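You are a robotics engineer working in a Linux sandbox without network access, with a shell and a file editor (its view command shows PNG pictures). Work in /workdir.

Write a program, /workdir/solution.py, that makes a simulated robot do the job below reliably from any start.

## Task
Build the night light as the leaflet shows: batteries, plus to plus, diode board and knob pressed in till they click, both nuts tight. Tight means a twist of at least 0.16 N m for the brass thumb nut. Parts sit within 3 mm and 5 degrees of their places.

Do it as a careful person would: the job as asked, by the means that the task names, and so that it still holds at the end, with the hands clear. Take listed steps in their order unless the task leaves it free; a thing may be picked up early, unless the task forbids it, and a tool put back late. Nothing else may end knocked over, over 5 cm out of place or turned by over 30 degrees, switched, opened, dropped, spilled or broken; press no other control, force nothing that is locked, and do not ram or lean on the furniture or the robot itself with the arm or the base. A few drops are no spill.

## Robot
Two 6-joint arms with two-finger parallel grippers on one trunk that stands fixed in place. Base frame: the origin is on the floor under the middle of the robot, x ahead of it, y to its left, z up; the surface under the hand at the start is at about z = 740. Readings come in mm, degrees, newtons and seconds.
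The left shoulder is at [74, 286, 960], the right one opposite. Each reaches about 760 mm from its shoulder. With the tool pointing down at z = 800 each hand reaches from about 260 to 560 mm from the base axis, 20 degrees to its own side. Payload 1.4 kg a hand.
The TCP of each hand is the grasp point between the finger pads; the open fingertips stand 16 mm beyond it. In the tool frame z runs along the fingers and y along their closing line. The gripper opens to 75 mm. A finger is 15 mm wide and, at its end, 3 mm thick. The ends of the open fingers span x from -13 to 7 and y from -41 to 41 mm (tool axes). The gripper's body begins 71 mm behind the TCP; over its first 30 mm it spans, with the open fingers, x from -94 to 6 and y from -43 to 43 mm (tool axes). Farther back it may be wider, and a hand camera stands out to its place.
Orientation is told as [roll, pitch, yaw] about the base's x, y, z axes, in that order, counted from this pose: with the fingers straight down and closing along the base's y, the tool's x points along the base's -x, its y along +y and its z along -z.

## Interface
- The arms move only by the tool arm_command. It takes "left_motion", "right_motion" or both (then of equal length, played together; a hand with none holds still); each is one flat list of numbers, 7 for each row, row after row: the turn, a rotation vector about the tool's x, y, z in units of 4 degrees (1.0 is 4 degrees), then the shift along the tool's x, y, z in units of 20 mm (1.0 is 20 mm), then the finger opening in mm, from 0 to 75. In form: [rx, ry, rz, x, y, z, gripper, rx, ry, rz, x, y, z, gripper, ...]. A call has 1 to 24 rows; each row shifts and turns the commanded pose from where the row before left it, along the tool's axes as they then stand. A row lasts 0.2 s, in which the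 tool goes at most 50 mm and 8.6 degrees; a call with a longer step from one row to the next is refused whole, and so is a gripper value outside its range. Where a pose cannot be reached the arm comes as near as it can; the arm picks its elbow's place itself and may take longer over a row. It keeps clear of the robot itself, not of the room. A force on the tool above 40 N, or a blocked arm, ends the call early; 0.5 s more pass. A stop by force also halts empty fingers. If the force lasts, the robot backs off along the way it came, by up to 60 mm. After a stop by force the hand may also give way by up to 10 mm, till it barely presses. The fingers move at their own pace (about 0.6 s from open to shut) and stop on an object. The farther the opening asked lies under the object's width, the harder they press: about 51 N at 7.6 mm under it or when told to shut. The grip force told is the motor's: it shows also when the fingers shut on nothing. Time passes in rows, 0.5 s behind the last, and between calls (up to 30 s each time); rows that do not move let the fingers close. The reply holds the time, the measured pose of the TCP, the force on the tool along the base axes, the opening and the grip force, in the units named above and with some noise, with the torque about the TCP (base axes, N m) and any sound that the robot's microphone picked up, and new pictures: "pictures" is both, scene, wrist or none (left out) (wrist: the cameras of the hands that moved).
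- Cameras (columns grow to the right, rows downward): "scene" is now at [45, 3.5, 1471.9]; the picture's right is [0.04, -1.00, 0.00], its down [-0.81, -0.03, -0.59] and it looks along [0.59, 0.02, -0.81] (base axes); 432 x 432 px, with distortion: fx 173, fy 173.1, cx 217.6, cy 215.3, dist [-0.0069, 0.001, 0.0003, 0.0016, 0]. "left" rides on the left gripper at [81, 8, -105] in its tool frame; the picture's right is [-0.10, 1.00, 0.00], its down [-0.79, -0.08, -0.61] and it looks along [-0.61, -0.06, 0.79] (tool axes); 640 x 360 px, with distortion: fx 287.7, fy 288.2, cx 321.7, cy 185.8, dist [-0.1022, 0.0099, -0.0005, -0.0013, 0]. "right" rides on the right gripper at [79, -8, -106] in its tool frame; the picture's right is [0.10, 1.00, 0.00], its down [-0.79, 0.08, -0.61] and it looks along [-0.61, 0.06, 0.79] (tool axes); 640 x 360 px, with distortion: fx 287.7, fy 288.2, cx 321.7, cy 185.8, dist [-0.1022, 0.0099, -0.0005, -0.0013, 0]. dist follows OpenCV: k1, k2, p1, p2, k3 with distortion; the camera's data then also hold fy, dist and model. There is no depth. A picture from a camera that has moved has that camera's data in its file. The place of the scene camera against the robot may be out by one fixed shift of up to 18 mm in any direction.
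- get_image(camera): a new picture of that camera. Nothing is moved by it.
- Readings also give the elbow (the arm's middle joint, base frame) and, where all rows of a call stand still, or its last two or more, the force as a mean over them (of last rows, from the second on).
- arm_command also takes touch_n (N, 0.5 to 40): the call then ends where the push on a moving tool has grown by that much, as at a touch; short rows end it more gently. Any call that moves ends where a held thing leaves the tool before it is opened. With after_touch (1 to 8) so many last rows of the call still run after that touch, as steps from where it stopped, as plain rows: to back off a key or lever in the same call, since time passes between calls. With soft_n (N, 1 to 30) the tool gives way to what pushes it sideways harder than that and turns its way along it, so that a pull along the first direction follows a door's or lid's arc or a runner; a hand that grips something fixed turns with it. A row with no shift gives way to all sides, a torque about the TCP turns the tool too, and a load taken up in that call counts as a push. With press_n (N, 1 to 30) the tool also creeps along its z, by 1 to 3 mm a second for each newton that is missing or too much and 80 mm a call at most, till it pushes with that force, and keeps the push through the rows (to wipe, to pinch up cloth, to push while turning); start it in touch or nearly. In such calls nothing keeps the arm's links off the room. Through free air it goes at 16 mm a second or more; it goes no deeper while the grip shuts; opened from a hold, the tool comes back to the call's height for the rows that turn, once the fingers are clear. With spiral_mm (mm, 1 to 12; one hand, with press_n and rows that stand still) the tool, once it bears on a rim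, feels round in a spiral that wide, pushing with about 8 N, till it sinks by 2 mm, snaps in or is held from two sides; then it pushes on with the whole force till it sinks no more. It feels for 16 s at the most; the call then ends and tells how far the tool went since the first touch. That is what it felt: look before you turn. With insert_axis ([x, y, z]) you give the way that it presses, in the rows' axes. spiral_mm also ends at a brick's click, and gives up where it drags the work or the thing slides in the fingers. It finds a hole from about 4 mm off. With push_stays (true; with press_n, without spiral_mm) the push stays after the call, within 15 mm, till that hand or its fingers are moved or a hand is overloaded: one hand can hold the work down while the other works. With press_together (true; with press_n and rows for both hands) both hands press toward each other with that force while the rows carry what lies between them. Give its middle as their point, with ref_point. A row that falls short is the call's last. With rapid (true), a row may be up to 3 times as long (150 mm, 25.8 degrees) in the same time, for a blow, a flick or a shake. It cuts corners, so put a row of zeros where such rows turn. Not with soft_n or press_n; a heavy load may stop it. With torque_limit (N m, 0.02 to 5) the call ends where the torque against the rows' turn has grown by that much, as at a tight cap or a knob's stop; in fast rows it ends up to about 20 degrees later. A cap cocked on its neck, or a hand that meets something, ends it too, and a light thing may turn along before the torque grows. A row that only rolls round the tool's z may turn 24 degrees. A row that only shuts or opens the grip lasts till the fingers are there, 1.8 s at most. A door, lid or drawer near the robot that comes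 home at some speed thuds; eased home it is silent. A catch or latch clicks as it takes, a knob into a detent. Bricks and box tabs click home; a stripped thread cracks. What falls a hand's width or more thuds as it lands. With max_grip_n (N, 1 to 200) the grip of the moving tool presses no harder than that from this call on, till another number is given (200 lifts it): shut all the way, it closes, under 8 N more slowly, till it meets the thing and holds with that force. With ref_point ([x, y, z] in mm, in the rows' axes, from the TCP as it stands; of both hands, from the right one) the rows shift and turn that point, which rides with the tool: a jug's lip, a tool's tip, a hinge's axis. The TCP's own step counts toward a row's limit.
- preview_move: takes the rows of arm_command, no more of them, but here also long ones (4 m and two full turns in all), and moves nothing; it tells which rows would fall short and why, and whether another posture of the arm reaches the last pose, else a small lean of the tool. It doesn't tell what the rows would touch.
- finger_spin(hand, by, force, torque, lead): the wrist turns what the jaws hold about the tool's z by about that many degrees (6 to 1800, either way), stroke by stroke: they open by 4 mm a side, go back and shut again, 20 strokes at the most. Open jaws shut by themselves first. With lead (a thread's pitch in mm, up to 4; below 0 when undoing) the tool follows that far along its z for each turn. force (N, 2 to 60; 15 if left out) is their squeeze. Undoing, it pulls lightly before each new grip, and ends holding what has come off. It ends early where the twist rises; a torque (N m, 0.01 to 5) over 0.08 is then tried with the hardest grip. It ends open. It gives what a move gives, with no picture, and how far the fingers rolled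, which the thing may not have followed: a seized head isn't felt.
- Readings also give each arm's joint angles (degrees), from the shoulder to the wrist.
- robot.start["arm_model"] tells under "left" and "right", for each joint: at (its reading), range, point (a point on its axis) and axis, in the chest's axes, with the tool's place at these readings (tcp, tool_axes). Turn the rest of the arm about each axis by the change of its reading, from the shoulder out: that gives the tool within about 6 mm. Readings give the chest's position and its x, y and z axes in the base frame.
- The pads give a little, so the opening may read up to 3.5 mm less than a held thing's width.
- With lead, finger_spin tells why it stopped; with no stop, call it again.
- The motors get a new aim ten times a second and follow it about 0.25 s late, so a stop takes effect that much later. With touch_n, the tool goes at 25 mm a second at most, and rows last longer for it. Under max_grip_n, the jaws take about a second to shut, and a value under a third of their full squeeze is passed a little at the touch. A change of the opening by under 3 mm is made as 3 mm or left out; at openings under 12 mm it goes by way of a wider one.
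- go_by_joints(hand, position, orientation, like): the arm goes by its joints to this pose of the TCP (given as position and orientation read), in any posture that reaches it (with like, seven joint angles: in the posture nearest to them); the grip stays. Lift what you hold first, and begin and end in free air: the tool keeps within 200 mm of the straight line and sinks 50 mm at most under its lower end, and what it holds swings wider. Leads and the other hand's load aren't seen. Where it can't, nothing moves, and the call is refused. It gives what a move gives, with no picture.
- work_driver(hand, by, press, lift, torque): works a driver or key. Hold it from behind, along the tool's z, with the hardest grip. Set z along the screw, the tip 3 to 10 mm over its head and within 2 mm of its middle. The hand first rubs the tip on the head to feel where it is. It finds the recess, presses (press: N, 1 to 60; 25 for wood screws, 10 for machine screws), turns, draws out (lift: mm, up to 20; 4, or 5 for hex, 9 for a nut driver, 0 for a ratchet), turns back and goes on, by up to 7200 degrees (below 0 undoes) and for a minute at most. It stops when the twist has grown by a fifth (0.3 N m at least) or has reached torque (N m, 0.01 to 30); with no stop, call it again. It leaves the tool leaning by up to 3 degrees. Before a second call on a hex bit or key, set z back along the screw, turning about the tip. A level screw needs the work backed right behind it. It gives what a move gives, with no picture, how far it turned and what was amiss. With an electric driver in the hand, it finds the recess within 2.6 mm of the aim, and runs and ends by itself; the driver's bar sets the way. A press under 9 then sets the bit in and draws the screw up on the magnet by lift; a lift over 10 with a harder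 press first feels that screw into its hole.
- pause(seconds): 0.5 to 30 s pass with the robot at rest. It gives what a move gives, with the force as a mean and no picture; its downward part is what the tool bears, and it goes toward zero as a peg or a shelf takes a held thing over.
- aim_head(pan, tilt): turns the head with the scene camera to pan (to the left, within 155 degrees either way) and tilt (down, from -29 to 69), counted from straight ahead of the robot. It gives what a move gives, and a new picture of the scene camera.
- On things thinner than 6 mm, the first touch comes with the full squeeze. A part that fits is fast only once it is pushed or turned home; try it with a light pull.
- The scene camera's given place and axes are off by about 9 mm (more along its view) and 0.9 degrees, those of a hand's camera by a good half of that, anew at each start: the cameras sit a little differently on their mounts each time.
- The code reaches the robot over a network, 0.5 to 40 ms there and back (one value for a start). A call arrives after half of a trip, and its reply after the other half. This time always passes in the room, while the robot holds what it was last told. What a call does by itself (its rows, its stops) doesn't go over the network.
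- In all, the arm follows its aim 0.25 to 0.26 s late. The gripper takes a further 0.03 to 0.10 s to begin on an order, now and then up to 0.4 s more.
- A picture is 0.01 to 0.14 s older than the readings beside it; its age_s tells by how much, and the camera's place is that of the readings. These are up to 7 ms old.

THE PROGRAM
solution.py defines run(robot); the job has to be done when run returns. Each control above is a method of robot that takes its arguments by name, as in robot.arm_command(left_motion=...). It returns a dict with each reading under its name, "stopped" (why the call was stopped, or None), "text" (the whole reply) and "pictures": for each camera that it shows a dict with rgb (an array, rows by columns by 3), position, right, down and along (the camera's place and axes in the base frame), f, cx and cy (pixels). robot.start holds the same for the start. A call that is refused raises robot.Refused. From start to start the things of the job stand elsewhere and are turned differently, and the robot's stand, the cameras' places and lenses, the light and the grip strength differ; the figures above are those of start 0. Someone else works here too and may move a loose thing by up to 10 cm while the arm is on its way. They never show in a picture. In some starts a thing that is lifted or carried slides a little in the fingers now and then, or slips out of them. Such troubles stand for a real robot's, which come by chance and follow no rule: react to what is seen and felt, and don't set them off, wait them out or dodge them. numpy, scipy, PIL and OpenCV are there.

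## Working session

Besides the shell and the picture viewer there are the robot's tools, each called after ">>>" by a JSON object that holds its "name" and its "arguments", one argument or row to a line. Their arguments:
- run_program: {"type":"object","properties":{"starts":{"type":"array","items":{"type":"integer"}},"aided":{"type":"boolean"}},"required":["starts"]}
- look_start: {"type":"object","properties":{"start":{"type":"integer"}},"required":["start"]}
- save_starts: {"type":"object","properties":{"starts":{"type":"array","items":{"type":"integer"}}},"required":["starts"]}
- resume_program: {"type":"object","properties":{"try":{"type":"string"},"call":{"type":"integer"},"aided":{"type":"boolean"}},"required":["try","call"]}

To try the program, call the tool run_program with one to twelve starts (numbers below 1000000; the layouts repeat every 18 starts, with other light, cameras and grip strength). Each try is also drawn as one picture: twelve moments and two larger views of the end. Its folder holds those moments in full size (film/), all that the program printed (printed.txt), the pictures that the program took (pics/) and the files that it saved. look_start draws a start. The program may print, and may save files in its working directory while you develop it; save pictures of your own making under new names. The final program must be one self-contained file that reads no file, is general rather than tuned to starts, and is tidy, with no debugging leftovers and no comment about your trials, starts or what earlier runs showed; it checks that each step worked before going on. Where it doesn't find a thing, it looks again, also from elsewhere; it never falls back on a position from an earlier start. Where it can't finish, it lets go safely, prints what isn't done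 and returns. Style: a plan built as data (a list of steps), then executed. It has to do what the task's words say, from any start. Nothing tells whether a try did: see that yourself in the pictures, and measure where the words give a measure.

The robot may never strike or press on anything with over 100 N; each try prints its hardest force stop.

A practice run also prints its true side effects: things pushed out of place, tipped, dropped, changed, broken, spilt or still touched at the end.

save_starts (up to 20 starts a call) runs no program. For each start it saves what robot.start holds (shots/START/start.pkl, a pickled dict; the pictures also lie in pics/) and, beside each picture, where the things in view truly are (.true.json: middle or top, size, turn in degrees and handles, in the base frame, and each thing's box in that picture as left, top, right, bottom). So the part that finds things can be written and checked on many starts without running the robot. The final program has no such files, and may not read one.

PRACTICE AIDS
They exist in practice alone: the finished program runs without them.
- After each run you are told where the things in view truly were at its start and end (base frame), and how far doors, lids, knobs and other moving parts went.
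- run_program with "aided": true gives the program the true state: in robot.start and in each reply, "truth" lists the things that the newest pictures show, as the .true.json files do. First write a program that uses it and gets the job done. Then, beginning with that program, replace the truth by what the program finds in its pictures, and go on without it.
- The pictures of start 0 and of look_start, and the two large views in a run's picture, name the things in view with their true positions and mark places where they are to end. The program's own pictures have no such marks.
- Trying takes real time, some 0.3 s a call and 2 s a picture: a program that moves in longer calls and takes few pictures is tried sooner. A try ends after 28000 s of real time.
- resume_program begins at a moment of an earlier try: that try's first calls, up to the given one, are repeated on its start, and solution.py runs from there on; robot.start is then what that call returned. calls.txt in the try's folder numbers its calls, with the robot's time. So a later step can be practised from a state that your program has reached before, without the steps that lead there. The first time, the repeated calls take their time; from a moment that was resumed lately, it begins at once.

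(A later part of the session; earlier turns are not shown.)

```bash
cd /workdir; cat src/m8*.py
```

```text
# --------------------------------------------------------------- the bench

ON_TABLE = np.array([1, 1, 0.03, 0.01, 0.01, 0.5])
# Where the left hand looks over the table from: x, y, yaw and opening. The right one mirrors it.
OUTLOOKS = [(230, 430, 25, 75), (400, 480, 90, 32), (400, 400, 10, 8), (460, 300, 90, 8),
            (460, 300, -90, 8), (380, 110, -90, 8), (380, 120, -15, 8), (230, 130, -20, 8)]


class Seat:
    """Where a part belongs on the base.

    It may be turned by any of the turns. It meets its guides at the given points of its own,
    drop millimetres above its place. It is on them once the force has sunk it by the catch.
    """

    def __init__(self, place, turns, drop, guides, catch=3.0, force=4.0):
        self.places, self.guides = np.array([place @ rz(turn) for turn in turns]), np.array(guides, float)
        self.drop, self.catch, self.force = drop, catch, force


class Bench:
    """The robot, what it believes about the things on the table, and its basic skills."""

    def __init__(self, robot):
        self.robot, self.belief = robot, Belief()
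        self.arms = [Arm(robot, self.belief, side) for side in ("left", "right")]
        kinds = (BASE, *BOARDS, TOP, WALNUT_FRAME, WHITE_FRAME, *PANES, DIODE, BATTERY, BATTERY, NUT, NUT, KNOB, WALL)
        self.things = [Thing(self.belief, kind) for kind in kinds]
        self.base, self.wall, self.table = self.things[0], self.things[-1], None
        self.fitted, self.homes, self.tried = set(), {}, {thing: [] for thing in self.things}

    def all_of(self, *kinds):
        return [thing for thing in self.things if thing.kind in kinds]

    def others(self, part):
        return [thing for thing in self.things if thing is not part]

    def loose(self):
        """The things that still lie about."""
        return [thing for thing in self.others(self.wall) if thing.holder is None]

    # ---- looking

    def view(self, arm):
        if not arm.reply.get("pictures", {}).get(arm.side):
            arm.reply["pictures"] = self.robot.get_image(camera=arm.side)["pictures"]
        return View(arm, arm.reply["pictures"][arm.side], self.things)

    def search(self, wanted, outlooks):
        """Looks for things from some outlooks, each a free arm with a tool pose and an opening."""
        search = Search(self.belief, self.things)
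        for arm, T, opening in outlooks:
            if not arm.load and arm.room(T) > 0:
                self.travel(arm, T, grip=opening, picture=True)
                view = self.view(arm)
                if opening > 28:
                    view.track(Fingers(arm))
                    view.draw_mask()
                search.add(view)
        search.find_all(wanted, self.arms)

    def overviews(self, aside):
        """Outlooks over the whole table, or others near them."""
        return [(arm, at(x - 20 * aside, arm.sign * (y - 35 * aside), 950 - 10 * aside, arm.sign * (yaw + 20 * aside)) @ DOWN, opening)
                for arm in self.arms for x, y, yaw, opening in OUTLOOKS]

    def close_views(self, thing):
        """Outlooks on the place where a thing was last."""
        target, outlooks = np.r_[thing.position[:2], TABLE_Z], []
        for arm in sorted(self.arms, key=lambda arm: np.linalg.norm(target - shoulder(arm.sign))):
            poses = [] if arm.load or len(outlooks) > 2 else [self.gaze(arm, target, 290, turn) for turn in (-75, -25, 25, 75)]
            outlooks += [(arm, T, 8) for T in poses if T is not None]
        return outlooks

    def locate(self, wanted):
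        """Looks for those of the things that are not known: first where they were, then everywhere."""
        for aside in (None, 0, 1):
            missing = [thing for thing in wanted if not thing.known]
            if missing and aside is not None:
                self.search(missing, self.overviews(aside))
            elif len(missing) == 1 and missing[0].position.any():
                self.search(missing, self.close_views(missing[0]))

    def measure_table(self):
        """The table is taken to end where the things on it end; the leaflet stands behind them."""
        corners = np.concatenate([moved(thing.pose, thing.kind.corners) for thing in self.loose() if thing.known])[:, :2]
        self.table = np.maximum(corners.min(0), (STAND_FRONT + 10, -np.inf)), corners.max(0)
        self.wall.put(at(self.table[1][0], 0, TABLE_Z), np.zeros(6))

    def look_at_base(self, arm):
        """Updates the base, the parts on it and the part in the hand."""
        view = self.view(arm)
        if self.base is not arm.load and view.track(self.base, ON_TABLE * 8) is False:
            raise Trouble("the base is not where it was", self.base)
        for diode in self.all_of(DIODE):
            if diode.holder is self.base and diode.known:
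                view.track(diode, least=0.7)
        if arm.load:
            self.look_at_load(arm, view)

    def look_at_load(self, arm, view, first=False):
        slip = (3, 0.3, 4, 0, 0, 0) if arm.load.kind.spins == 2 else (5, 0.5, 5, 2, 8, 2)
        seen = view.track(arm.load, slip, arm.pose @ pose(TIP), 0.5, not first)
        if not arm.holds() or seen is False and arm.load.kind not in PANES:
            raise Trouble(f"the {arm.load.name} does not sit in the hand as it should")

    # ---- moving

    def travel(self, arm, goal, **options):
        """Goes to a tool pose through free air, with the other hand out of the way."""
        for other in self.arms:
            if other is not arm and not other.parked:
                self.park(other)
        if arm.adrift:
            arm.anchor()
        if arm.room(goal) < 0:
            raise Trouble(f"the {arm.side} arm does not reach that far")
        arm.parked = False
        arm.follow(route(arm, arm.joints_for(goal), self.things), **options)

    def park(self, arm):
        if arm.adrift:
            arm.anchor()
        arm.follow(route(arm, arm.joints_for(at(270, arm.sign * 420, 950, arm.sign * 30) @ DOWN), self.things))
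        arm.parked = True

    def gaze(self, arm, target, distance, turn=0):
        """A tool pose from which the camera sees a point from about so far, or None."""
        outward = target - shoulder(arm.sign)
        heading = np.arctan2(outward[1], outward[0]) / RAD
        for lean, swing in itertools.product((0, 12, 24, 36), (0, 25, -25)):
            T = rz(heading) @ ry(-lean) @ rz(turn + swing) @ DOWN
            T = shifted(T, target - moved(T @ arm.eye, unit((0, -0.3, 1)) * distance))
            if arm.room(T) > 5 and clearance(T, hand_spheres(75), self.things)[0] > 20:
                return T
        return None

    def spots(self, part):
        """Poses in which a part could be laid down with room around it."""
        kind, others = part.kind, [thing for thing in self.others(part) if thing.holder is not part]
        low, high = self.table[0] + (0 if part is self.base else 12), self.table[1]
        spots = np.array([at(x, y, TABLE_Z - kind.low[2], yaw) for x in np.arange(low[0] + kind.high[1] + 1, 540, 25)
                          for y in range(-450, 451, 25) for yaw in range(0, 360, 60 if kind.spins == 2 else 30)])
        corners = kind.corners @ spots[:, :2, :3].transpose(0, 2, 1) + spots[:, None, :2, 3]
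        spots = spots[((corners > low) & (corners < high)).all((1, 2))]
        spheres = load_spheres(kind.solids[:1] if part is self.base else kind.solids, np.eye(4), 25)
        spots = spots[clearance(spots, spheres, others, table=False) > 18]
        if part.kind in LAYERS:
            board = self.all_of(FRAME_BOARD)[0]
            rails = np.array([board.pose @ at(0, y, RAIL_TOP, yaw) for y in range(-90, 91, 10) for yaw in (0, 180)])
            spots = np.r_[spots, rails[clearance(rails, spheres, [t for t in others if t is not board], table=False) > 14]]
        return spots

    # ---- taking and leaving

    def steer(self, arm, points, targets, joints, tolerance, tries=8):
        """Nudges the wrist till points of the tool lie over their targets. Both are functions of the belief."""
        for _ in range(tries):
            change, miss = arm.correction(points(), targets(), joints)
            if miss < tolerance:
                break
            arm.nudge(change * (0, 0, 0, 1, 1, 1))
        note(f"    steer {_} miss {miss:.2f} {change}")  # dbg
        return _ > 0

    def take(self, part, move):
        """Grips a part and lifts it."""
        arm, grasp = move.arm, move.grasp

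        def above(distance):
            return approach(part.pose, grasp, grasp.tool, [distance])[0]
        opening = min(grasp.width + 2 * move.gap, 75)
        self.tried[part].append(move)
        self.homes.setdefault(part, part.pose)
        self.travel(arm, above(45 if arm.room(above(45)) > 3 else 28), grip=max(opening, 45), picture=True)
        for distance in (18, 0):
            view = self.view(arm)
            before, arm.way_out = part.pose, part.pose[:3, :3] @ grasp.away
            if not view.track(part, (8, 8, 2, 3, 3, 5)):
                raise Trouble(f"the {part.name} is not where it was", part)
            if np.linalg.norm(before[:3, 3] - part.position) > 15:
                raise Trouble(f"the {part.name} has been moved")
            if distance == 0:
                tip = moved(grasp.tool, [TIP])
                self.steer(arm, lambda: moved(arm.pose, [TIP]), lambda: moved(part.pose, tip + grasp.away * distance_to(arm, part, grasp)),
                           (3, 4), 0.35 * move.gap, 3)
            arm.glide(above(distance), step=6, grip=opening, picture=distance > 0)
        for _ in range(2):
            if abs(distance_to(arm, part, grasp)) > 1.2:
                arm.glide(above(0))
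        note("    grasp err", to_twist(inverse(above(0)) @ arm.pose))  # dbg
        arm.shut(12 if abs(grasp.lean) > 4 and grasp.width < 6 else 200)
        arm.grasp = grasp
        if not arm.holds():
            raise Trouble(f"the fingers have not closed on the {part.name}", part)
        self.attach(arm, part, grasp)
        arm.glide(shifted(arm.pose, arm.way_out * 26), step=7, picture=True)
        arm.way_out = UP
        if grasp.lean:
            arm.shut(200)
        self.look_at_load(arm, self.view(arm), first=True)
        note("    in hand", to_twist(part.local @ grasp.square), arm.opening, arm.reply[arm.side + "_ft_force"])  # dbg

    def attach(self, arm, part, grasp):
        """The pads centre the part and square it up; along the pads it stays as it lay."""
        tip = pose(TIP)
        slip = to_twist(inverse(arm.pose @ tip) @ part.pose @ grasp.tool @ tip)
        round_one = part.kind.spins == 2
        held = arm.pose @ tip @ from_twist(slip * (1, 0, 1, 0.3, 1, 0)) @ inverse(grasp.square @ tip)
        sigma = (0.8, 0.35, 0.6) + ((0.5, 0.5, 0.1) if round_one else (1.2 + abs(grasp.lean) / 3, 1.2, 0.7))
        part.put(held, sigma, arm, arm.pose @ tip)
        arm.load = part

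    def tool_for(self, arm, goal, height=0.0):
        return shifted(goal, UP * height) @ inverse(arm.load.local)

    def let_go(self, arm, place, sigma, holder=None, gap=4.0):
        """Opens the fingers and draws back from a part that now stands at the given place."""
        part, grasp = arm.load, arm.grasp
        arm.play([arm.resting()] * 2)
        arm.set_grip(grasp.width + 2 * gap)
        arm.load = None
        part.put(place, sigma, holder)
        away = place[:3, :3] @ grasp.away
        arm.glide(shifted(arm.pose, away * 26), step=7, picture=True)

    def lay_down(self, arm, goal):
        """Sets the held part down on the table."""
        part = arm.load
        self.travel(arm, self.tool_for(arm, goal, 22), picture=True)
        self.look_at_load(arm, self.view(arm))
        arm.glide(self.tool_for(arm, goal, 6), step=6)
        arm.glide(self.tool_for(arm, goal, -4), step=4, learn=False)
        place = at(*part.position[:2], goal[2, 3], yaw_of(part.pose))
        self.let_go(arm, place, ON_TABLE * 2 + (0, 0, 0.3, 0, 0, 0), gap=6)
        if not self.view(arm).track(part, ON_TABLE * 8):
            raise Trouble(f"the {part.name} does not lie where it was put", part)

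    def put_aside(self, arm):
        """Lays the held part down nearby; a pane goes back into its holder."""
        part, grasp = arm.load, arm.grasp
        if part.kind in PANES:
            return self.lay_down(arm, self.homes[part])
        spots = self.spots(part)
        costs = reach_costs(arm, spots, [grasp], True)[:, 0] + np.linalg.norm(spots[:, :3, 3] - part.position, axis=1) / 100
        for n in costs.argsort():
            if np.isfinite(costs[n]) and crowding(spots[n], grasp, grasp.square, 5, self.others(part)) < 1:
                return self.lay_down(arm, spots[n])
        raise Trouble(f"there is no room for the {part.name}")

    def free(self, arm):
        """After a mishap, gets a hand clear of what it touches and checks that it still has its load."""
        if arm.load and not arm.holds():
            arm.load.forget()
            arm.load = None
        if not arm.load and not arm.grip:
            arm.set_grip(arm.opening + 8)
        if not arm.parked:
            arm.back_out()

    def planner(self, part):
        return Planner(self.arms, part, self.things, self.tried[part])

    def carry(self, part, goals, lift=28):
        """Takes a part in a grip that serves one of the goals, by way of other spots if need be."""
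        for _ in range(3):
            move = self.planner(part).plan(goals(), lift, lambda: self.spots(part))
            note(f"  {part.name}: {move.arm.side} cost {move.cost:.1f} final {move.final} gap {move.gap} tool {to_twist(move.grasp.tool @ DOWN)} goal {to_twist(move.goal)}")  # dbg
            self.take(part, move)
            if move.final:
                return move
            self.lay_down(move.arm, move.goal)
            self.tried[part].pop()
        raise Trouble(f"the {part.name} cannot be brought within reach")

    # ---- seating

    def offset(self, part, place):
        """How far a part is from its place on the base, in the base's axes."""
        local = inverse(self.base.pose) @ part.pose
        return local[:3, 3] - place[:3, 3]

    def land(self, arm, seat, place, proof=lambda: True):
        """Lowers the held part onto its guides till it has sunk between them and the proof holds."""
        part = arm.load

        def height():
            return self.offset(part, place)[2] - seat.drop

        def points():
            return moved(part.pose, seat.guides)

        def hover(gap):
            joints = arm.joints_for(self.tool_for(arm, self.base.pose @ place, seat.drop))
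            return joints - (0, gap / lever(), 0, 0, 0, 0)

        def lever():
            return RAD * (np.linalg.norm((part.position - shoulder(arm.sign))[:2]) - 20)
        self.travel(arm, self.tool_for(arm, self.base.pose @ place, seat.drop + 18), picture=True)
        self.look_at_base(arm)
        arm.heard = ""
        for attempt, aside in enumerate([(0, 0), (0, 0), (0.8, 0), (-0.8, 0), (0, 0.7), (0, -0.7), (0, 0), (1.6, 0), (-1.6, 0)]):
            def targets():
                return moved(self.base.pose @ at(*aside, seat.drop) @ place, seat.guides)
            for _ in range(3):
                arm.glide(arm.chain(hover(4.5))[0], step=5)
                if 2.5 < height() < 8 and arm.correction(points(), targets(), (1, 3, 4, 5))[1] < 3.5:
                    break
            for _ in range(3):
                self.look_at_base(arm)
                if not self.steer(arm, points, targets, (1, 3, 4, 5), 0.5 if _ else 0.3):
                    break
            note("    hover", self.offset(part, place), height())  # dbg
            rest = arm.resting()
            sink = np.array([0, arm.friction[1] + (height() + 4) / lever(), 0, 0, 0, 0])
            arm.play([rest + sink * share for share in (0.6, 0.75, 0.9, 1, 1)])
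            note("    sunk", self.offset(part, place), height(), arm.reply[arm.side + "_ft_force"])  # dbg
            for size in (1.6, 2.4):
                if height() > -seat.catch:
                    self.rub(arm, points().mean(0), seat.force, size)
                    note("    rubbed", self.offset(part, place), height(), arm.reply[arm.side + "_ft_force"])  # dbg
            self.base.loosen(ON_TABLE * 0.3)
            arm.strain(0.1)
            note("    landed", attempt, self.offset(part, place), height(), truth(self, arm, part))  # dbg
            if height() < -seat.catch and np.linalg.norm(self.offset(part, place)[:2]) < 7 and proof():
                return
            arm.glide(shifted(arm.pose, UP * max(9, 6 - height())), step=5, learn=False)
            if arm.adrift:
                arm.anchor()
        raise Trouble(f"the {part.name} does not find its way into its place")

    def rub(self, arm, point, force, size):
        """Bears down on a point and works the wrist round, by size times its friction."""
        middle = arm.resting() + arm.bearing(arm.joints, point, -UP * force) + arm.friction * (0, 1, 0, 0, 0, 0)
        angles = np.arange(12) * np.pi / 3
        ways = np.c_[np.zeros((12, 3)), np.cos(angles), np.sin(angles), np.cos(1.5 * angles)]
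        arm.play([middle, *(middle + arm.friction * ways * size), middle, middle])

    def lower(self, arm, place):
        """Slides the held part down its guides. Tells whether it has got to its place."""
        for count in range(5):
            height = self.offset(arm.load, place)[2]
            if height < 1.5:
                return True
            if count > 2:
                self.rub(arm, arm.load.position, 6, 1.6)
            else:
                arm.glide(self.tool_for(arm, self.base.pose @ place, max(height - 22, -3)), step=4, learn=False)
            note("    lowered", self.offset(arm.load, place), arm.reply[arm.side + "_ft_force"])  # dbg
        self.look_at_base(arm)
        return self.offset(arm.load, place)[2] < 2.5

    def press(self, arm, point):
        """Bears down on a point with growing force till it clicks. Tells whether it did."""
        for force in (4, 8, 12, 17, 22, 27, 32):
            push = arm.bearing(arm.joints, point, -UP * force)
            lead = arm.friction * np.clip(push / 1.5, -1, 1)
            start, end = arm.command, arm.resting() + push + lead * (0, 1, 0, 0, 0, 0)
            with contextlib.suppress(Trouble):
                arm.play([*np.linspace(start, end, 4)[1:], end])
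            note("    press", force, arm.reply[arm.side + "_ft_force"], arm.pose[:3, 3], sounds(arm))  # dbg
            if "snap" in arm.heard or arm.adrift or np.linalg.norm(arm.reply[arm.side + "_ft_force"]) > 34:
                break
        arm.play([*np.linspace(arm.command, arm.resting(), 3)[1:]])
        arm.strain(0.25)
        self.base.loosen(ON_TABLE * 0.7)
        return "snap" in arm.heard


def distance_to(arm, part, grasp):
    """How far the fingertips still are from a grasp, along its way in."""
    return (moved(inverse(part.pose) @ arm.pose, TIP) - moved(grasp.tool, TIP)) @ grasp.away
```

```bash
cd /workdir; cat src/m9*.py src/z_debug.py
```

```text
# ------------------------------------------------------------------- steps

MOVING_COST = 9.0
THREAD, TIGHT = 6.5, 0.22


def fetch(bench, part, seat):
    """Takes a part in a grip that serves its seat. Gives the arm and the place chosen."""
    def goals():
        return bench.base.pose @ seat.places
    if part.holder in bench.arms:
        arm = part.holder
        costs = reach_costs(arm, goals(), [arm.grasp], True, seat.drop + 18)[:, 0]
        if arm.grasp.exact and np.isfinite(costs.min()):
            return arm, seat.places[costs.argmin()]
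        bench.put_aside(arm)
    move = bench.carry(part, goals, seat.drop + 18)
    return move.arm, seat.places[abs(goals() - move.goal).sum((1, 2)).argmin()]


def leave(bench, arm, place, gap=4.0):
    """Lets go of a seated part and looks at it."""
    part = arm.load
    bench.fitted.add(part)
    if part.kind in LAYERS:
        bench.base.kind = STAGES[LAYERS.index(part.kind) + 1]
    bench.let_go(arm, bench.base.pose @ place, (0.4, 0.4, 0.4, 0.4, 0.3, 0.3), bench.base, gap)
    part.known = part.kind not in LAYERS
    bench.base.loosen(ON_TABLE * 0.5)
    bench.look_at_base(arm)
    if part.known:
        bench.view(arm).track(part, (4, 2, 6, 5, 8, 3), bench.base.pose @ place)
    note("  left", bench.offset(part, place), tilt_of(part.local), truth(bench, arm, part))  # dbg


def stack(bench, part, seat):
    """Lowers a part over its posts or into its slot."""
    arm, place = fetch(bench, part, seat)
    bench.land(arm, seat, place, lambda: bench.lower(arm, place))
    leave(bench, arm, place)


def click_in(bench, part, seat):
    """Presses a part into its place till it clicks."""
    arm, place = fetch(bench, part, seat)
    bench.land(arm, seat, place, lambda: bench.press(arm, (bench.base.pose @ place)[:3, 3]))
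    leave(bench, arm, place, 2 if part.kind is BATTERY else 4)


class Spindle:
    """One hand's strokes about a post. A nut goes down as the yaw falls."""

    def __init__(self, bench, arm, nut, seat):
        self.bench, self.arm, self.nut, self.place = bench, arm, nut, seat.places[0]
        (self.start,), (self.span,) = sweeps(arm, self.axis[None], bench.others(nut))

    @property
    def axis(self):
        return self.bench.base.pose @ self.place

    @property
    def yaw(self):
        middle = self.start - self.span / 2
        return middle + wrapped(yaw_of(inverse(self.axis) @ self.arm.pose @ DOWN) - middle)

    def swing(self, goal, height, force, step, **options):
        """Turns the hand about the post, bearing down with a force."""
        arm, yaws = self.arm, np.linspace(self.yaw, goal, int(abs(goal - self.yaw) / step) + 2)[1:]
        path = arm.joints_for(nut_tool(self.axis, yaws, height))
        if not np.isfinite(path).all():
            raise Trouble("the nut has got out of reach")
        arm.follow(path, np.array([arm.bearing(q, self.axis[:3, 3], -UP * force) for q in path]), False, rapid=True, **options)

    def takes_thread(self):
        """Gives the held nut a first stroke and a light pull. Tells whether it stays on."""
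        arm = self.arm
        self.swing(self.start - self.span, THREAD - 0.5, 2.5, 12)
        before = arm.pose[2, 3]
        arm.play([arm.resting() + arm.bearing(arm.joints, self.axis[:3, 3], UP * 3.5) - arm.friction * (0, 1, 0, 0, 0, 0)] * 3)
        note("    pull", arm.pose[2, 3] - before, self.span, truth(self.bench, arm, self.nut))  # dbg
        if arm.pose[2, 3] - before < 3:
            return True
        self.swing(self.start, THREAD + 10, 0, 12)
        return False

    def stroke(self, torque):
        """Goes back with open fingers, grips the nut and turns it. Tells whether the torque was reached."""
        arm, height = self.arm, self.bench.offset(self.nut, self.place)[2]
        arm.play([arm.resting()] * 2, grip=42)
        if arm.adrift:
            arm.anchor()
        self.swing(self.start, max(height, 0), 0, 22, picture=True)
        self.bench.base.loosen(ON_TABLE * 0.4)
        self.bench.look_at_base(arm)
        arm.shut(200)
        if abs(arm.opening - 23) > 3:
            raise Trouble("the nut is not on its post", self.nut)
        before = self.yaw
        try:
            self.swing(self.start - self.span, max(height, 0) - 0.3, 1, 16 if height > 1 else 10, torque_limit=torque)
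        except Trouble:
            if "torque" not in (arm.reply["stopped"] or ""):
                raise
        self.nut.local = shifted(self.place, UP * (height - (before - self.yaw) / 360))
        note(f"    stroke {before - self.yaw:.0f} h {height:.1f} {arm.adrift}", to_twist(inverse(self.axis) @ arm.pose @ DOWN)[:3], arm.reply[arm.side + "_ft_force"], arm.reply[arm.side + "_torque"], arm.opening, arm.reply[arm.side + "_grip_force"], sounds(arm))  # dbg
        return arm.adrift


def screw_on(bench, nut, seat):
    """Starts a nut on its post and turns it down till two strokes in a row have met the torque."""
    if nut.holder is bench.base:
        spindle = max((Spindle(bench, arm, nut, seat) for arm in bench.arms), key=lambda spindle: spindle.span)
        arm, height = spindle.arm, max(bench.offset(nut, spindle.place)[2], 0)
        bench.travel(arm, nut_tool(spindle.axis, spindle.start, height + 25), grip=42, picture=True)
        bench.look_at_base(arm)
        arm.glide(nut_tool(spindle.axis, spindle.start, height), step=6)
    else:
        arm = fetch(bench, nut, seat)[0]
        spindle = Spindle(bench, arm, nut, seat)
        turn = yaw_of(inverse(spindle.axis) @ nut_tool(spindle.axis, spindle.start) @ nut.local)
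        bench.land(arm, seat, spindle.place @ rz(turn), spindle.takes_thread)
        nut.put(shifted(spindle.axis, UP * THREAD), np.full(6, 0.01), bench.base)
        arm.load = None
    stops = 0
    while stops < 2:
        height = bench.offset(nut, spindle.place)[2]
        if height < -4:
            raise Trouble("the nut does not get tight")
        stops = stops + 1 if spindle.stroke(TIGHT if height > -1.5 else 0.18) else 0
    arm.set_grip(42)
    if bench.offset(nut, spindle.place)[2] > 2:
        raise Trouble("the nut jams on its way")
    nut.local = spindle.place
    bench.fitted.add(nut)
    arm.glide(shifted(arm.pose, UP * 26), step=7, learn=False, picture=True)
    bench.look_at_base(arm)
    note("  left", truth(bench, arm, nut))  # dbg


def choose_station(bench, steps):
    """The pose of the base that serves the steps ahead best, or None if it is as good where it stands."""
    base = bench.base
    stations = np.r_[base.pose[None], bench.spots(base)]
    moving = bench.planner(base).estimate(stations) + MOVING_COST
    moving[0] = 0
    standing = [pane for pane in bench.all_of(*PANES) if pane.known]
    cramped = np.maximum(30 - clearance(stations, np.array([(x, 0, 70, 75) for x in (-POST_X, 0, POST_X)]), standing, False), 0) / 15
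    ahead = 0
    for step in reversed(steps):
        part = step.part(bench)
        if part.known and part.holder is None:
            planner, places = bench.planner(part), step.seat.places[:1 if part.kind is NUT else None:3 if part.kind is KNOB else 1]
            costs = np.min([planner.estimate(stations @ place, step.seat.drop + 18) for place in places], 0)
            here = ahead + np.minimum(costs, 60) + cramped
            note(f"    station {part.name} now {costs[0]:.1f} best {costs.min():.1f}")  # dbg
            ahead = here if step is steps[0] or step.kind in PANES[1:] else np.minimum(here, here.min() + MOVING_COST + 4)
    best = np.argmin(moving + ahead)
    note(f"  station {len(stations)} {to_twist(stations[best])} {(moving + ahead)[[0, best]]}")  # dbg
    return stations[best] if best else None


def bring_base_within_reach(bench, steps):
    station = choose_station(bench, steps)
    if station is not None:
        move = bench.carry(bench.base, lambda: station[None])
        bench.lay_down(move.arm, station)
        bench.tried[bench.base].pop()


# -------------------------------------------------------------------- plan

class Step(NamedTuple):
    text: str
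    action: Callable
    kind: Kind
    number: int
    seat: Seat

    def part(self, bench):
        return bench.all_of(self.kind)[self.number]


def seat_of_battery(y):
    return Seat(at(CLIP_X, y, CLIP_FLOOR + 7), (0,), 10.3, [(-25, 0, -7), (25, 0, -7)], 1.8)


def seat_of_layer(count, turns, top=POST_TOP):
    return Seat(at(z=DECK + count * LAYER), turns, top - DECK - count * LAYER, [(-POST_X, 0, 0), (POST_X, 0, 0)], top - POST_TOP + 3)


def seat_of_nut(x):
    return Seat(at(x, 0, DECK + 3 * LAYER), range(0, 360, 30), POST_TOP - DECK - 3 * LAYER, [(0, 0, 0)], -1.5, 2)


def seat_of_pane(y):
    return Seat(at(SLOT_X, y, DECK + 3 * LAYER - 18), (0,), 18, [(-39, 0, 0), (39, 0, 0)])


PLAN = [
    Step("first battery, plus to plus", click_in, BATTERY, 0, seat_of_battery(CLIP_Y)),
    Step("second battery, plus to plus", click_in, BATTERY, 1, seat_of_battery(-CLIP_Y)),
    Step("diode board", click_in, DIODE, 0, Seat(at(SLOT_X, 0, DECK), (0, 180), 8.5, [(-35, 0, 0), (35, 0, 0)], force=6)),
    Step("walnut frame", stack, WALNUT_FRAME, 0, seat_of_layer(0, (0, 180))),
    Step("white frame", stack, WHITE_FRAME, 0, seat_of_layer(1, (0, 180))),
    Step("top plate", stack, TOP, 0, seat_of_layer(2, (0,), SHAFT_TOP)),
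    Step("first nut", screw_on, NUT, 0, seat_of_nut(POST_X)),
    Step("second nut", screw_on, NUT, 1, seat_of_nut(-POST_X)),
    Step("knob", click_in, KNOB, 0, Seat(at(SHAFT_X, 0, 45.5), range(0, 360, 30), 9.5, [(0, 0, 0)])),
    Step("orange pane", stack, ORANGE_PANE, 0, seat_of_pane(-SLOT_PITCH)),
    Step("green pane", stack, GREEN_PANE, 0, seat_of_pane(0)),
    Step("blue pane", stack, BLUE_PANE, 0, seat_of_pane(SLOT_PITCH)),
]
TRIES = 7


def recover(bench, trouble, part, thorough):
    """Gets the hands clear after a mishap, and finds again what may have moved."""
    for arm in bench.arms:
        bench.free(arm)
    lost = getattr(trouble, "lost", None)
    if lost:
        lost.forget()
    for arm in bench.arms:
        if arm.load and arm.load.kind not in PANES and (lost is not bench.base or thorough):
            bench.locate([bench.base])
            bench.put_aside(arm)
    if thorough:
        for thing in bench.loose():
            thing.forget()
        bench.locate(bench.loose())


def execute(bench, steps):
    """Does the first of the steps, trying anew after mishaps. Tells whether it is done."""
    step, trouble = steps[0], None
    part = step.part(bench)
    for count in range(TRIES):
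        try:
            note(f"== {step.text} try {count} call {bench.robot.n} t {max(arm.reply['time_s'] for arm in bench.arms):.0f}")  # dbg
            if trouble:
                recover(bench, trouble, part, thorough=count % 3 == 0)
            if part in bench.fitted:
                return True
            if bench.table is None:
                bench.locate(bench.loose())
            bench.locate([bench.base, part])
            if not (bench.base.known and part.known):
                raise Trouble(f"the {part.name if bench.base.known else 'base'} is nowhere to be seen")
            if bench.table is None:
                bench.measure_table()
            if step.kind not in PANES[1:] and not any(arm.load for arm in bench.arms):
                bring_base_within_reach(bench, steps)
            step.action(bench, part, step.seat)
            return True
        except (Trouble, bench.robot.Refused) as mishap:
            trouble = mishap
            print(f"{step.text}: {trouble}")
            note(f"TROUBLE call {bench.robot.n}: {trouble}")  # dbg
    return part in bench.fitted


def withdraw(bench):
    """Lays down whatever is still held and takes the hands away."""
    for arm in bench.arms:
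        for action in (bench.free, bench.put_aside, bench.park):
            with contextlib.suppress(Trouble, bench.robot.Refused):
                if arm.load if action == bench.put_aside else not arm.parked:
                    action(arm)


def run(robot):
    bench, steps = Bench(robot), list(PLAN)
    while steps and execute(bench, steps):
        steps.pop(0)
    withdraw(bench)
    print("Not done: " + "; ".join(step.text for step in steps) if steps else "The night light is built.")


# ---- development only
import pickle as _pickle, traceback as _tb, re as _re, sys as _sys
np.set_printoptions(precision=2, suppress=True, linewidth=200)
CALLS = [0]
_notes = open('notes.txt', 'w')
def note(*a): print(*a, file=_notes, flush=True)
_FULL = {'base': 'night light base', 'white frame': 'white acrylic frame', 'top plate': 'slotted top plate', 'knob': 'dimmer knob', 'battery': 'blue battery', 'nut': 'brass thumb nut', 'orange pane': 'orange acrylic pane', 'green pane': 'green acrylic pane', 'blue pane': 'blue acrylic pane'}
def truth(b, a, part):
    if not b.robot.truth: return ''
    if not a.reply.get('pictures'): a.play([a.command], picture=True)
    T = b.robot.truth
    c = [t for t in T if t['name'] == _FULL.get(part.name, part.name)]; B = b.robot.true_base
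    if not c or B is None: return ''
    t = min(c, key=lambda t: np.linalg.norm(np.array(t['centre']) - part.position))
    return f"TRUE {moved(inverse(at(*B['centre'][:2], 743, B['yaw'])), t['centre'])} yaw {wrapped(t['yaw'] - B['yaw'])} tilt {t['tilt']} base {B['centre']} {B['yaw']}"
def sounds(a): return [l for l in a.reply['text'].split('\n') if not _re.match(r'(left|right|time|chest|head)', l)]
def snapshot(b, name): pass
class Recorder:
    def __init__(s, robot):
        s._r, s.start, s.Refused, s.log, s.truth, s.n, s.first, s.true_base = robot, robot.start, robot.Refused, [], [], 0, 0, None
        s._note('start', {}, robot.start)
    def _note(s, name, kw, r):
        c = {k: v for k, v in r.items() if k != 'pictures'}
        c['pictures'] = {k: dict(p, rgb=cv2.imencode('.png', p['rgb'], [cv2.IMWRITE_PNG_COMPRESSION, 1])[1].tobytes()) for k, p in (r.get('pictures') or {}).items()}
        s.log.append((name, kw, c)); s.n = CALLS[0] = len(s.log) - 1
        if r.get('truth'):
            s.truth = r['truth']; s.true_base = ([t for t in s.truth if t['name'] == 'night light base'] or [s.true_base])[0]
    def __getattr__(s, name):
        def call(**kw):
            try: r = getattr(s._r, name)(**kw)
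            except s.Refused as e:
                s.log.append((name, kw, str(e))); s.n += 1; raise
            s._note(name, kw, r); return r
        return call
import time as _time
_run = run
def run(robot):
    rec = Recorder(robot)
    try: _run(rec)
    except Exception: note(_tb.format_exc()); print('EXC', _tb.format_exc()[-300:])
    finally: note('cpu', _time.process_time()); _pickle.dump(rec.log, open('log.pkl', 'wb'))
```

```bash
cd /workdir; ls tools runs; cat tools/sub.py tools/build.sh tools/sm.sh tools/n.sh tools/lg.py tools/g3.py tools/core.py tools/dry.py tools/all.sh
```

```text
runs:
002_start1
003_start2
004_start2
005_start8
006_start12
006_start17
006_start2
007_start17
008_start17
009_start7
010_start7
011_start2
012_start17
013_start17
014_start5
015_start11
016_start17
016_start35
017_start17
017_start35
017_start53
017_start71
018_start17
018_start35
018_start53
018_start71
019_start53
020_start53
021_start17
021_start35
021_start71
022_start17
022_start35
022_start53
023_start53
024_start17
025_start53
026_start53
027_start0
027_start1
027_start2
027_start3
027_start4
027_start5
027_start6
027_start7
027_start8
028_start10
028_start11
028_start12
028_start13
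028_start14
028_start15
028_start16
028_start17
028_start9
029_start20
029_start22
029_start27
029_start89

tools:
a.py
a1.py
a2.py
a3.py
a4.py
a5.py
a6.py
a7.py
a8.py
a9.py
all.sh
b0.py
b1.py
b2.py
b3.py
b4.py
b5.py
b6.py
b7.py
b8.py
ba.py
build.sh
c0.py
c1.py
c2.py
c3.py
c4.py
c5.py
c6.py
c7.py
c8.py
core.py
d0.py
d1.py
d2.py
dry.py
e0.py
e1.py
e2.py
e3.py
e4.py
e5.py
e6.py
e7.py
e8.py
e9.py
f0.py
f1.py
f2.py
f3.py
f4.py
f5.py
f6.py
f7.py
f8.py
fr.py
g1.py
g2.py
g3.py
lay.py
lg.py
lib0.py
mk.sh
mont.py
mv.py
n.sh
ov.py
pics.py
sm.sh
sub.py
t1.py
t2.py
t3.py
t4.py
t5.py
t6.py
t7.py
t8.py
t9.py
t_common.py
vis0.py
def sub(fn,*pairs):
    fn='/workdir/src/'+fn; import glob; fn=glob.glob(fn+'*')[0]; s=open(fn).read()
    for a,b in zip(pairs[::2],pairs[1::2]):
        assert s.count(a)==1,(fn,s.count(a),a)
        s=s.replace(a,b)
    open(fn,'w').write(s)
#!/bin/bash
# build.sh dev|final
cd /workdir
if [ "$1" = final ]; then cat src/m[1-9]*.py | grep -v '# dbg$' > solution.py; else cat src/m[1-9]*.py src/z_debug.py > solution.py; fi
python3 -m py_compile solution.py && wc -l solution.py
#!/bin/bash
# sm.sh run : one line per step
for d in /workdir/runs/$1*; do echo "## $d"; python3 - $d/notes.txt <<'P'
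import sys,re
cur=None
def out():
    if cur: print(cur['h'],'|',' '.join(cur['m']),'| lands',cur['l'],'strokes' if cur['s'] else '',cur['s'] or '','F' if cur['f'] else '',cur['f'] or '',cur['t'])
for l in open(sys.argv[1]):
    if l.startswith('=='): out(); m=re.match(r'== (\w+ ?\w*).* try (\d+) call (\d+) t (\d+)',l); cur=dict(h=f'{m[1]}#{m[2]} c{m[3]} t{m[4]}',m=[],l=0,s=0,f=0,t='')
    elif m:=re.match(r'  ([\w ]+): (left|right) cost ([\d.]+) final (\w)',l): cur['m'].append(('B:' if m[1]=='base' else '')+m[2][0]+str(round(float(m[3])))+('' if m[4]=='T' else '>'))
    elif 'landed' in l: cur['l']+=1
    elif 'stroke' in l: cur['s']+=1
    elif re.match(r'    \[\d+\] .* False',l): cur['f']+=1
    elif l.startswith('TROUBLE') or l.startswith('Traceback') or 'Error' in l: cur['t']+=l.strip()[:110]
    elif l.startswith('cpu'): cur['t']+=' '+l[:8]
out()
P
done
#!/bin/bash
# n.sh run_start [from-pattern] [lines] : compact notes
f=$(ls -d /workdir/runs/$1*)/notes.txt
grep -v "^      try\|  station [a-z]" $f | sed 's/  */ /g; s/\[ /[/g; s/ \]/]/g' | awk -v p="${2:-.}" '$0~p{on=1} on' | head -${3:-60} | cut -c1-${4:-190}
# lg.py run a b : calls with joint readings
from core import *
d=glob.glob('/workdir/runs/'+sys.argv[1]+'*')[0]; L=pickle.load(open(d+'/log.pkl','rb'))
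for i in range(int(sys.argv[2]),int(sys.argv[3])+1):
    n,kw,r=L[i]
    if isinstance(r,str): print(i,n,'REFUSED',r[:200]); continue
    side=kw.get('hand') or kw.get('camera') or ('left' if 'left_motion' in kw else 'right')
    if n=='get_image': print(i,n); continue
    q=joints_for(1 if side=='left' else -1,read_pose(r,side))
    print(i,side[0],n[:3],len(kw.get(side+'_motion',[]))//7,'t%.0f'%r['time_s'],q,np.array(r[side+'_position']).round(1),r[side+'_ft_force'],r[side+'_opening'],[l[:260] for l in r['text'].split('\n') if not l.startswith(('left','right','time','chest','head'))] or '')
from core import *
import core
def hook(G):
    G['note']=lambda *a:None; G['CALLS']=[0]; G['truth']=lambda *a:''; G['sounds']=lambda a:''
    A=G['Arm']; old=A.nudge
    def nudge(s,change,**o):
        b=s.motors.copy(); k=s.kick.copy(); old(s,change,**o); w=(np.sign(change)>0).astype(int)
        out.append((s.robot.n,s.side[0],change.copy(),s.motors-b,k[w,np.arange(6)],s.droop.copy(),s.friction.copy(),b))
    A.nudge=nudge
out=[]
replay_to(sys.argv[1],int(sys.argv[2]),hook); pickle.dump(out,open('/tmp/nudges.pkl','wb'))
for n,sd,c,d,k,dr,fr,b in out[-int(sys.argv[3]):]: print(n,sd,'want',c[3:],'got',d,'kick',k[3:],'droop',dr[1:5])
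print(fr,b)
import glob,pickle,sys,time,json
sys.path.insert(0,'/workdir/tools')
for _f in sorted(glob.glob('/workdir/src/m[0-9]*.py')): exec(compile(open(_f).read(),_f,'exec'))
CALLS=[0]
def note(*a): pass
np.set_printoptions(precision=2,suppress=True,linewidth=200)
def save(fn,rgb): cv2.imwrite(fn,np.ascontiguousarray(rgb[...,::-1]))
def grid(ims,cols):
    h=max(i.shape[0] for i in ims); w=max(i.shape[1] for i in ims); M=np.zeros(((len(ims)+cols-1)//cols*h,cols*w,3),np.uint8)
    for k,i in enumerate(ims): M[(k//cols)*h:(k//cols)*h+i.shape[0],(k%cols)*w:(k%cols)*w+i.shape[1]]=i
    return M
def overlay(v,things,s=2,crop=None,size=None):
    o=cv2.resize(v.rgb,None,fx=s,fy=s,interpolation=cv2.INTER_CUBIC); U=[]
    for t in things:
        rel=inverse(v.source.camera)@t.pose; e=v.visible_edges(t,rel)
        if len(e)==0: continue
        px,n=v.outline(e,rel,0); tg,st=v.snap(px,n,e[:,9:],2); ok=(st>1.5)&(abs(((tg-px)*n).sum(1))<.8); U.append(px)
        for u,k in zip(px,ok): cv2.circle(o,(int((u[0]+.5)*s),int((u[1]+.5)*s)),1 if s>1.6 else 0,(0,255,0) if k else (255,0,0),-1)
    if size and U:
        c=(np.concatenate(U).min(0)+np.concatenate(U).max(0))/2*s; x0=int(np.clip(c[0]-size[0]/2,0,o.shape[1]-size[0])); y0=int(np.clip(c[1]-size[1]/2,0,o.shape[0]-size[1])); o=o[y0:y0+size[1],x0:x0+size[0]]
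    if crop: o=o[int(crop[1]*s):int(crop[3]*s),int(crop[0]*s):int(crop[2]*s)]
    return np.ascontiguousarray(o)
KINDS={'night light base':BASE,'walnut frame':WALNUT_FRAME,'white acrylic frame':WHITE_FRAME,'slotted top plate':TOP,'diode board':DIODE,'dimmer knob':KNOB,'blue battery':BATTERY,'brass thumb nut':NUT,'orange acrylic pane':ORANGE_PANE,'green acrylic pane':GREEN_PANE,'blue acrylic pane':BLUE_PANE}
def truth_pose(t):
    c=t['centre']; n=t['name']
    if n=='night light base': return at(c[0],c[1],743,t['yaw'])
    return at(c[0],c[1],c[2]-(0 if n=='blue battery' else t['size'][2]/2),t['yaw'])
class EndOfLog(BaseException): pass
class Replay:
    class Refused(Exception): pass
    def __init__(s,d,stop=None):
        s.log=pickle.load(open(d+'/log.pkl','rb')); s.n=0; s.stop=stop; s.start=s.get(0)
    def get(s,i):
        r=s.log[i][2]
        if isinstance(r,str): raise s.Refused(r)
        return dict(r,pictures={k:dict(p,rgb=cv2.imdecode(np.frombuffer(p['rgb'],np.uint8),1)) for k,p in r['pictures'].items()})
    def __getattr__(s,name):
        def call(**kw):
            s.n+=1
            if s.n>=len(s.log) or (s.stop and s.n>s.stop): raise EndOfLog()
            if s.log[s.n][0]!=name: print('DIVERGED',s.n,name,s.log[s.n][0]); raise EndOfLog()
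            return s.get(s.n)
        return call
def replay_to(d,stop,hook=None):
    """run the run's own solution.py against its log up to a call; returns its globals and the locals of its frames"""
    d=glob.glob('/workdir/runs/'+d+'*')[0]; G={'__name__':'sol'}; src=open(d+'/solution.py').read().split('# ---- development only')[0]; exec(compile(src,'sol','exec'),G)
    if hook: hook(G)
    R=Replay(d,stop); import io,contextlib; loc={}
    try:
        with contextlib.redirect_stdout(io.StringIO()): G['run'](R)
    except EndOfLog:
        tb=sys.exc_info()[2]
        while tb:
            for k,v in tb.tb_frame.f_locals.items(): loc.setdefault(k,v)
            tb=tb.tb_next
    return G,loc,R
def free_fit(v,thing,sig=(3,3,3,2,2,2)):
    """pose in camera, from this picture alone"""
    B=v.source.belief; P=B.P.copy(); thing.belief.P[thing.slot,thing.slot]+=np.diag(np.array(sig,float)**2); f=v.fit(thing); B.P[:]=P; return f
class Cam:
    def __init__(s,d): s.lens=d['lens']; s.camera=inverse(d['rel'])
def mkview(d):
    v=View(Cam(d),d['im'],[]); v.free=np.unpackbits(d['free']).reshape(360,640); return v
def rect(v,T,z,xr,yr,s):
    X,Y=np.meshgrid(np.arange(xr[0],xr[1],1/s),np.arange(yr[1],yr[0],-1/s)); P=moved(T,np.stack([X,Y,X*0+z],-1)); px=v.pixels(P)
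    o=sample(v.rgb,px,cv2.INTER_CUBIC).astype(np.float32); o[sample(v.free,px)==0]=np.nan; return o
def ticks(o,xr,yr,s,d=10):
    o=np.ascontiguousarray(o)
    for x in range(int(xr[0]),int(xr[1]),d): p=int((x-xr[0])*s); cv2.line(o,(p,0),(p,6),(255,0,0)); cv2.putText(o,str(x),(p-10,16),0,.35,(255,255,0))
    for y in range(int(yr[0]),int(yr[1]),d): p=int((yr[1]-y)*s); cv2.line(o,(0,p),(6,p),(255,0,0)); cv2.putText(o,str(y),(8,p+4),0,.35,(255,255,0))
    return o
# planner-only dry run: parts are teleported
from e7 import *
import core
def setup(s):
    b,shots,tr=load(s); last={}
    for t in tr:
        x=[x for x in b.all_of(NAMES[t['name']]) if not x.known]
        if not x: continue
        x=x[0]; T=truth_pose(t); tl=t.get('tilt',0) if x.kind is not BATTERY else 0
        x.put(T,np.ones(6)); last[x]=tl
    boards=b.all_of(*BOARDS)
    for x,tl in last.items():
        if tl>3:
            T=min(rests(x.kind,x.pose,boards),key=lambda r:abs(tilt_of(r[0])-tl))[0]; x.put(T,np.ones(6))
    b.measure_table(); return b
def teleport(b,part,goals,lift):
    out=''
    for _ in range(3):
        m=b.planner(part).plan(goals(),lift,lambda:b.spots(part)); a=m.arm; g=m.grasp
        out+=f' {a.side[0]}{m.cost:.0f}'+('' if m.final else '>')
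        T=approach(part.pose,g,g.tool,[28])[0]
        try:
            a.motors=a.joints_for(at(270,a.sign*420,950,a.sign*30)@DOWN); a.opening=a.grip=max(45,g.width+2*m.gap); route(a,a.joints_for(T),b.things)
            a.motors=a.motors_for(a.joints_for(T)); a.opening=a.grip=g.width; part.put(a.pose@inverse(g.square),np.ones(6),a); a.load=part
            route(a,a.joints_for(shifted(m.goal,UP*lift)@g.square),b.things)
        except Trouble as e: out+='[ROUTE]'
        a.load=None; part.put(m.goal,np.ones(6))
        if m.final: return out,m
def dry(b):
    line=''; steps=list(PLAN)
    while steps:
        st=steps[0]; part=st.part(b)
        try:
            if st.kind not in PANES[1:]:
                S=choose_station(b,steps)
                if S is not None: line+=f' | BASE({S[0,3]:.0f},{S[1,3]:.0f},{yaw_of(S):.0f})'+teleport(b,b.base,lambda:S[None],28)[0]
            o,m=teleport(b,part,lambda:b.base.pose@st.seat.places,st.seat.drop+18); line+=' | '+part.name[:3]+o
            if part.kind is NUT: line+=f'/{Spindle(b,m.arm,part,st.seat).span:.0f}'
        except Trouble as e: line+=f' | {part.name} FAIL {e}'; part.put(b.base.pose@st.seat.places[0],np.ones(6))
        part.put(part.pose,np.ones(6),b.base)
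        if part.kind in LAYERS: b.base.kind=STAGES[LAYERS.index(part.kind)+1]; part.known=False
        steps.pop(0)
    return line
if __name__=='__main__':
  for s in map(int,sys.argv[1:]):
    f=open(f'/workdir/fits/dry{s}.txt','w'); core.note=lambda *a:print(*a,file=f,flush=True)
    t0=time.time(); b=setup(s); print(s,dry(b),'%.0fs'%(time.time()-t0),flush=True)
#!/bin/bash
# all.sh script : run on 18 layouts in two processes
cd /workdir; export OMP_NUM_THREADS=1 OPENBLAS_NUM_THREADS=1
python3 $1 0 2 4 6 8 10 12 14 16 > /tmp/a.txt 2>&1 &
python3 $1 1 3 5 7 9 11 13 15 17 > /tmp/b.txt 2>&1; wait; cat /tmp/a.txt /tmp/b.txt | sort -n -s
```

```bash
cd /workdir; tools/sm.sh 029 | cut -c1-200; ls runs/029_start89 | head -20
```

```text
## /workdir/runs/029_start20
first battery#0 c0 t0 | B:l0 r2 | lands 0     TROUBLE call 42: the right arm has stopped short: out of reach
first battery#1 c42 t138 | r4 | lands 0   F 1 TROUBLE call 46: the battery is not where it was
first battery#2 c46 t151 | l4 | lands 0     TROUBLE call 59: the left arm has stopped short: out of reach
first battery#3 c59 t189 | l6 | lands 0   F 1 TROUBLE call 84: the battery is not where it was
first battery#4 c84 t296 | r7 | lands 0     TROUBLE call 94: the right arm has stopped short: out of reach
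first battery#5 c94 t334 | r8 | lands 0   F 1 TROUBLE call 97: the battery is not where it was
first battery#6 c97 t347 | l10 | lands 0     TROUBLE call 122: the left arm has stopped short: out of reach cpu 358.
## /workdir/runs/029_start22
first battery#0 c0 t0 | B:l0 l2 | lands 1     
second battery#0 c72 t168 | r7 | lands 1     
diode board#0 c118 t238 | r0 | lands 5     
walnut frame#0 c263 t414 | l1 | lands 1     
white frame#0 c297 t478 | l16> | lands 0   F 1 TROUBLE call 298: the white frame is not where it was
white frame#1 c298 t491 |  | lands 0     TROUBLE call 342: the white frame is nowhere to be seen
white frame#2 c342 t648 |  | lands 0     TROUBLE call 386: the white frame is nowhere to be seen
white frame#3 c386 t826 |  | lands 0     TROUBLE call 470: the white frame is nowhere to be seen
white frame#4 c470 t1169 |  | lands 0     TROUBLE call 514: the white frame is nowhere to be seen
white frame#5 c514 t1342 |  | lands 0     TROUBLE call 558: the white frame is nowhere to be seen
white frame#6 c558 t1512 |  | lands 0     TROUBLE call 643: the white frame is nowhere to be seen cpu 531.
## /workdir/runs/029_start27
first battery#0 c0 t0 | r3 | lands 1     
second battery#0 c54 t135 | r9> l2 | lands 1     
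diode board#0 c101 t217 | r0 | lands 1     
walnut frame#0 c140 t278 | l1 | lands 1     
white frame#0 c171 t338 | l16> l1 | lands 1     
top plate#0 c217 t421 | l1 | lands 1     
first nut#0 c248 t470 | r0 | lands 1 strokes 11   
second nut#0 c329 t624 | r10> | lands 0     TROUBLE call 332: the nut is not where it was
second nut#1 c332 t640 | r13> | lands 0     TROUBLE call 339: the nut is not where it was
second nut#2 c339 t668 | r17> | lands 0     TROUBLE call 345: the nut is not where it was
second nut#3 c345 t689 | r17> | lands 0   F 1 TROUBLE call 367: the nut is not where it was
second nut#4 c367 t786 | r19> | lands 0     TROUBLE call 372: the nut is not where it was
second nut#5 c372 t805 | r22> | lands 0     TROUBLE call 378: the nut is not where it was
second nut#6 c378 t826 | r17> | lands 0     TROUBLE call 401: the nut is not where it was cpu 292.
## /workdir/runs/029_start89
first battery#0 c0 t0 | B:r0 r2 | lands 1     
second battery#0 c64 t151 | r16 | lands 1     
diode board#0 c86 t188 | r0 | lands 1     
walnut frame#0 c117 t241 | l1 | lands 1     
white frame#0 c145 t298 | l1 | lands 1     
top plate#0 c179 t352 | l1 | lands 1     
first nut#0 c205 t397 | r0 | lands 1 strokes 11   
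second nut#0 c289 t542 | r8 | lands 1     TROUBLE call 323: the nut is not on its post
second nut#1 c323 t595 |  | lands 0     TROUBLE call 370: the nut is nowhere to be seen
second nut#2 c370 t744 |  | lands 0     TROUBLE call 415: the nut is nowhere to be seen
second nut#3 c415 t895 |  | lands 0     TROUBLE call 500: the nut is nowhere to be seen
second nut#4 c500 t1207 |  | lands 0     TROUBLE call 545: the nut is nowhere to be seen
second nut#5 c545 t1357 |  | lands 0     TROUBLE call 590: the nut is nowhere to be seen
second nut#6 c590 t1509 |  | lands 0     TROUBLE call 675: the nut is nowhere to be seen cpu 351.
calls.txt
film
film.png
log.pkl
notes.txt
pics
printed.txt
solution.py
```

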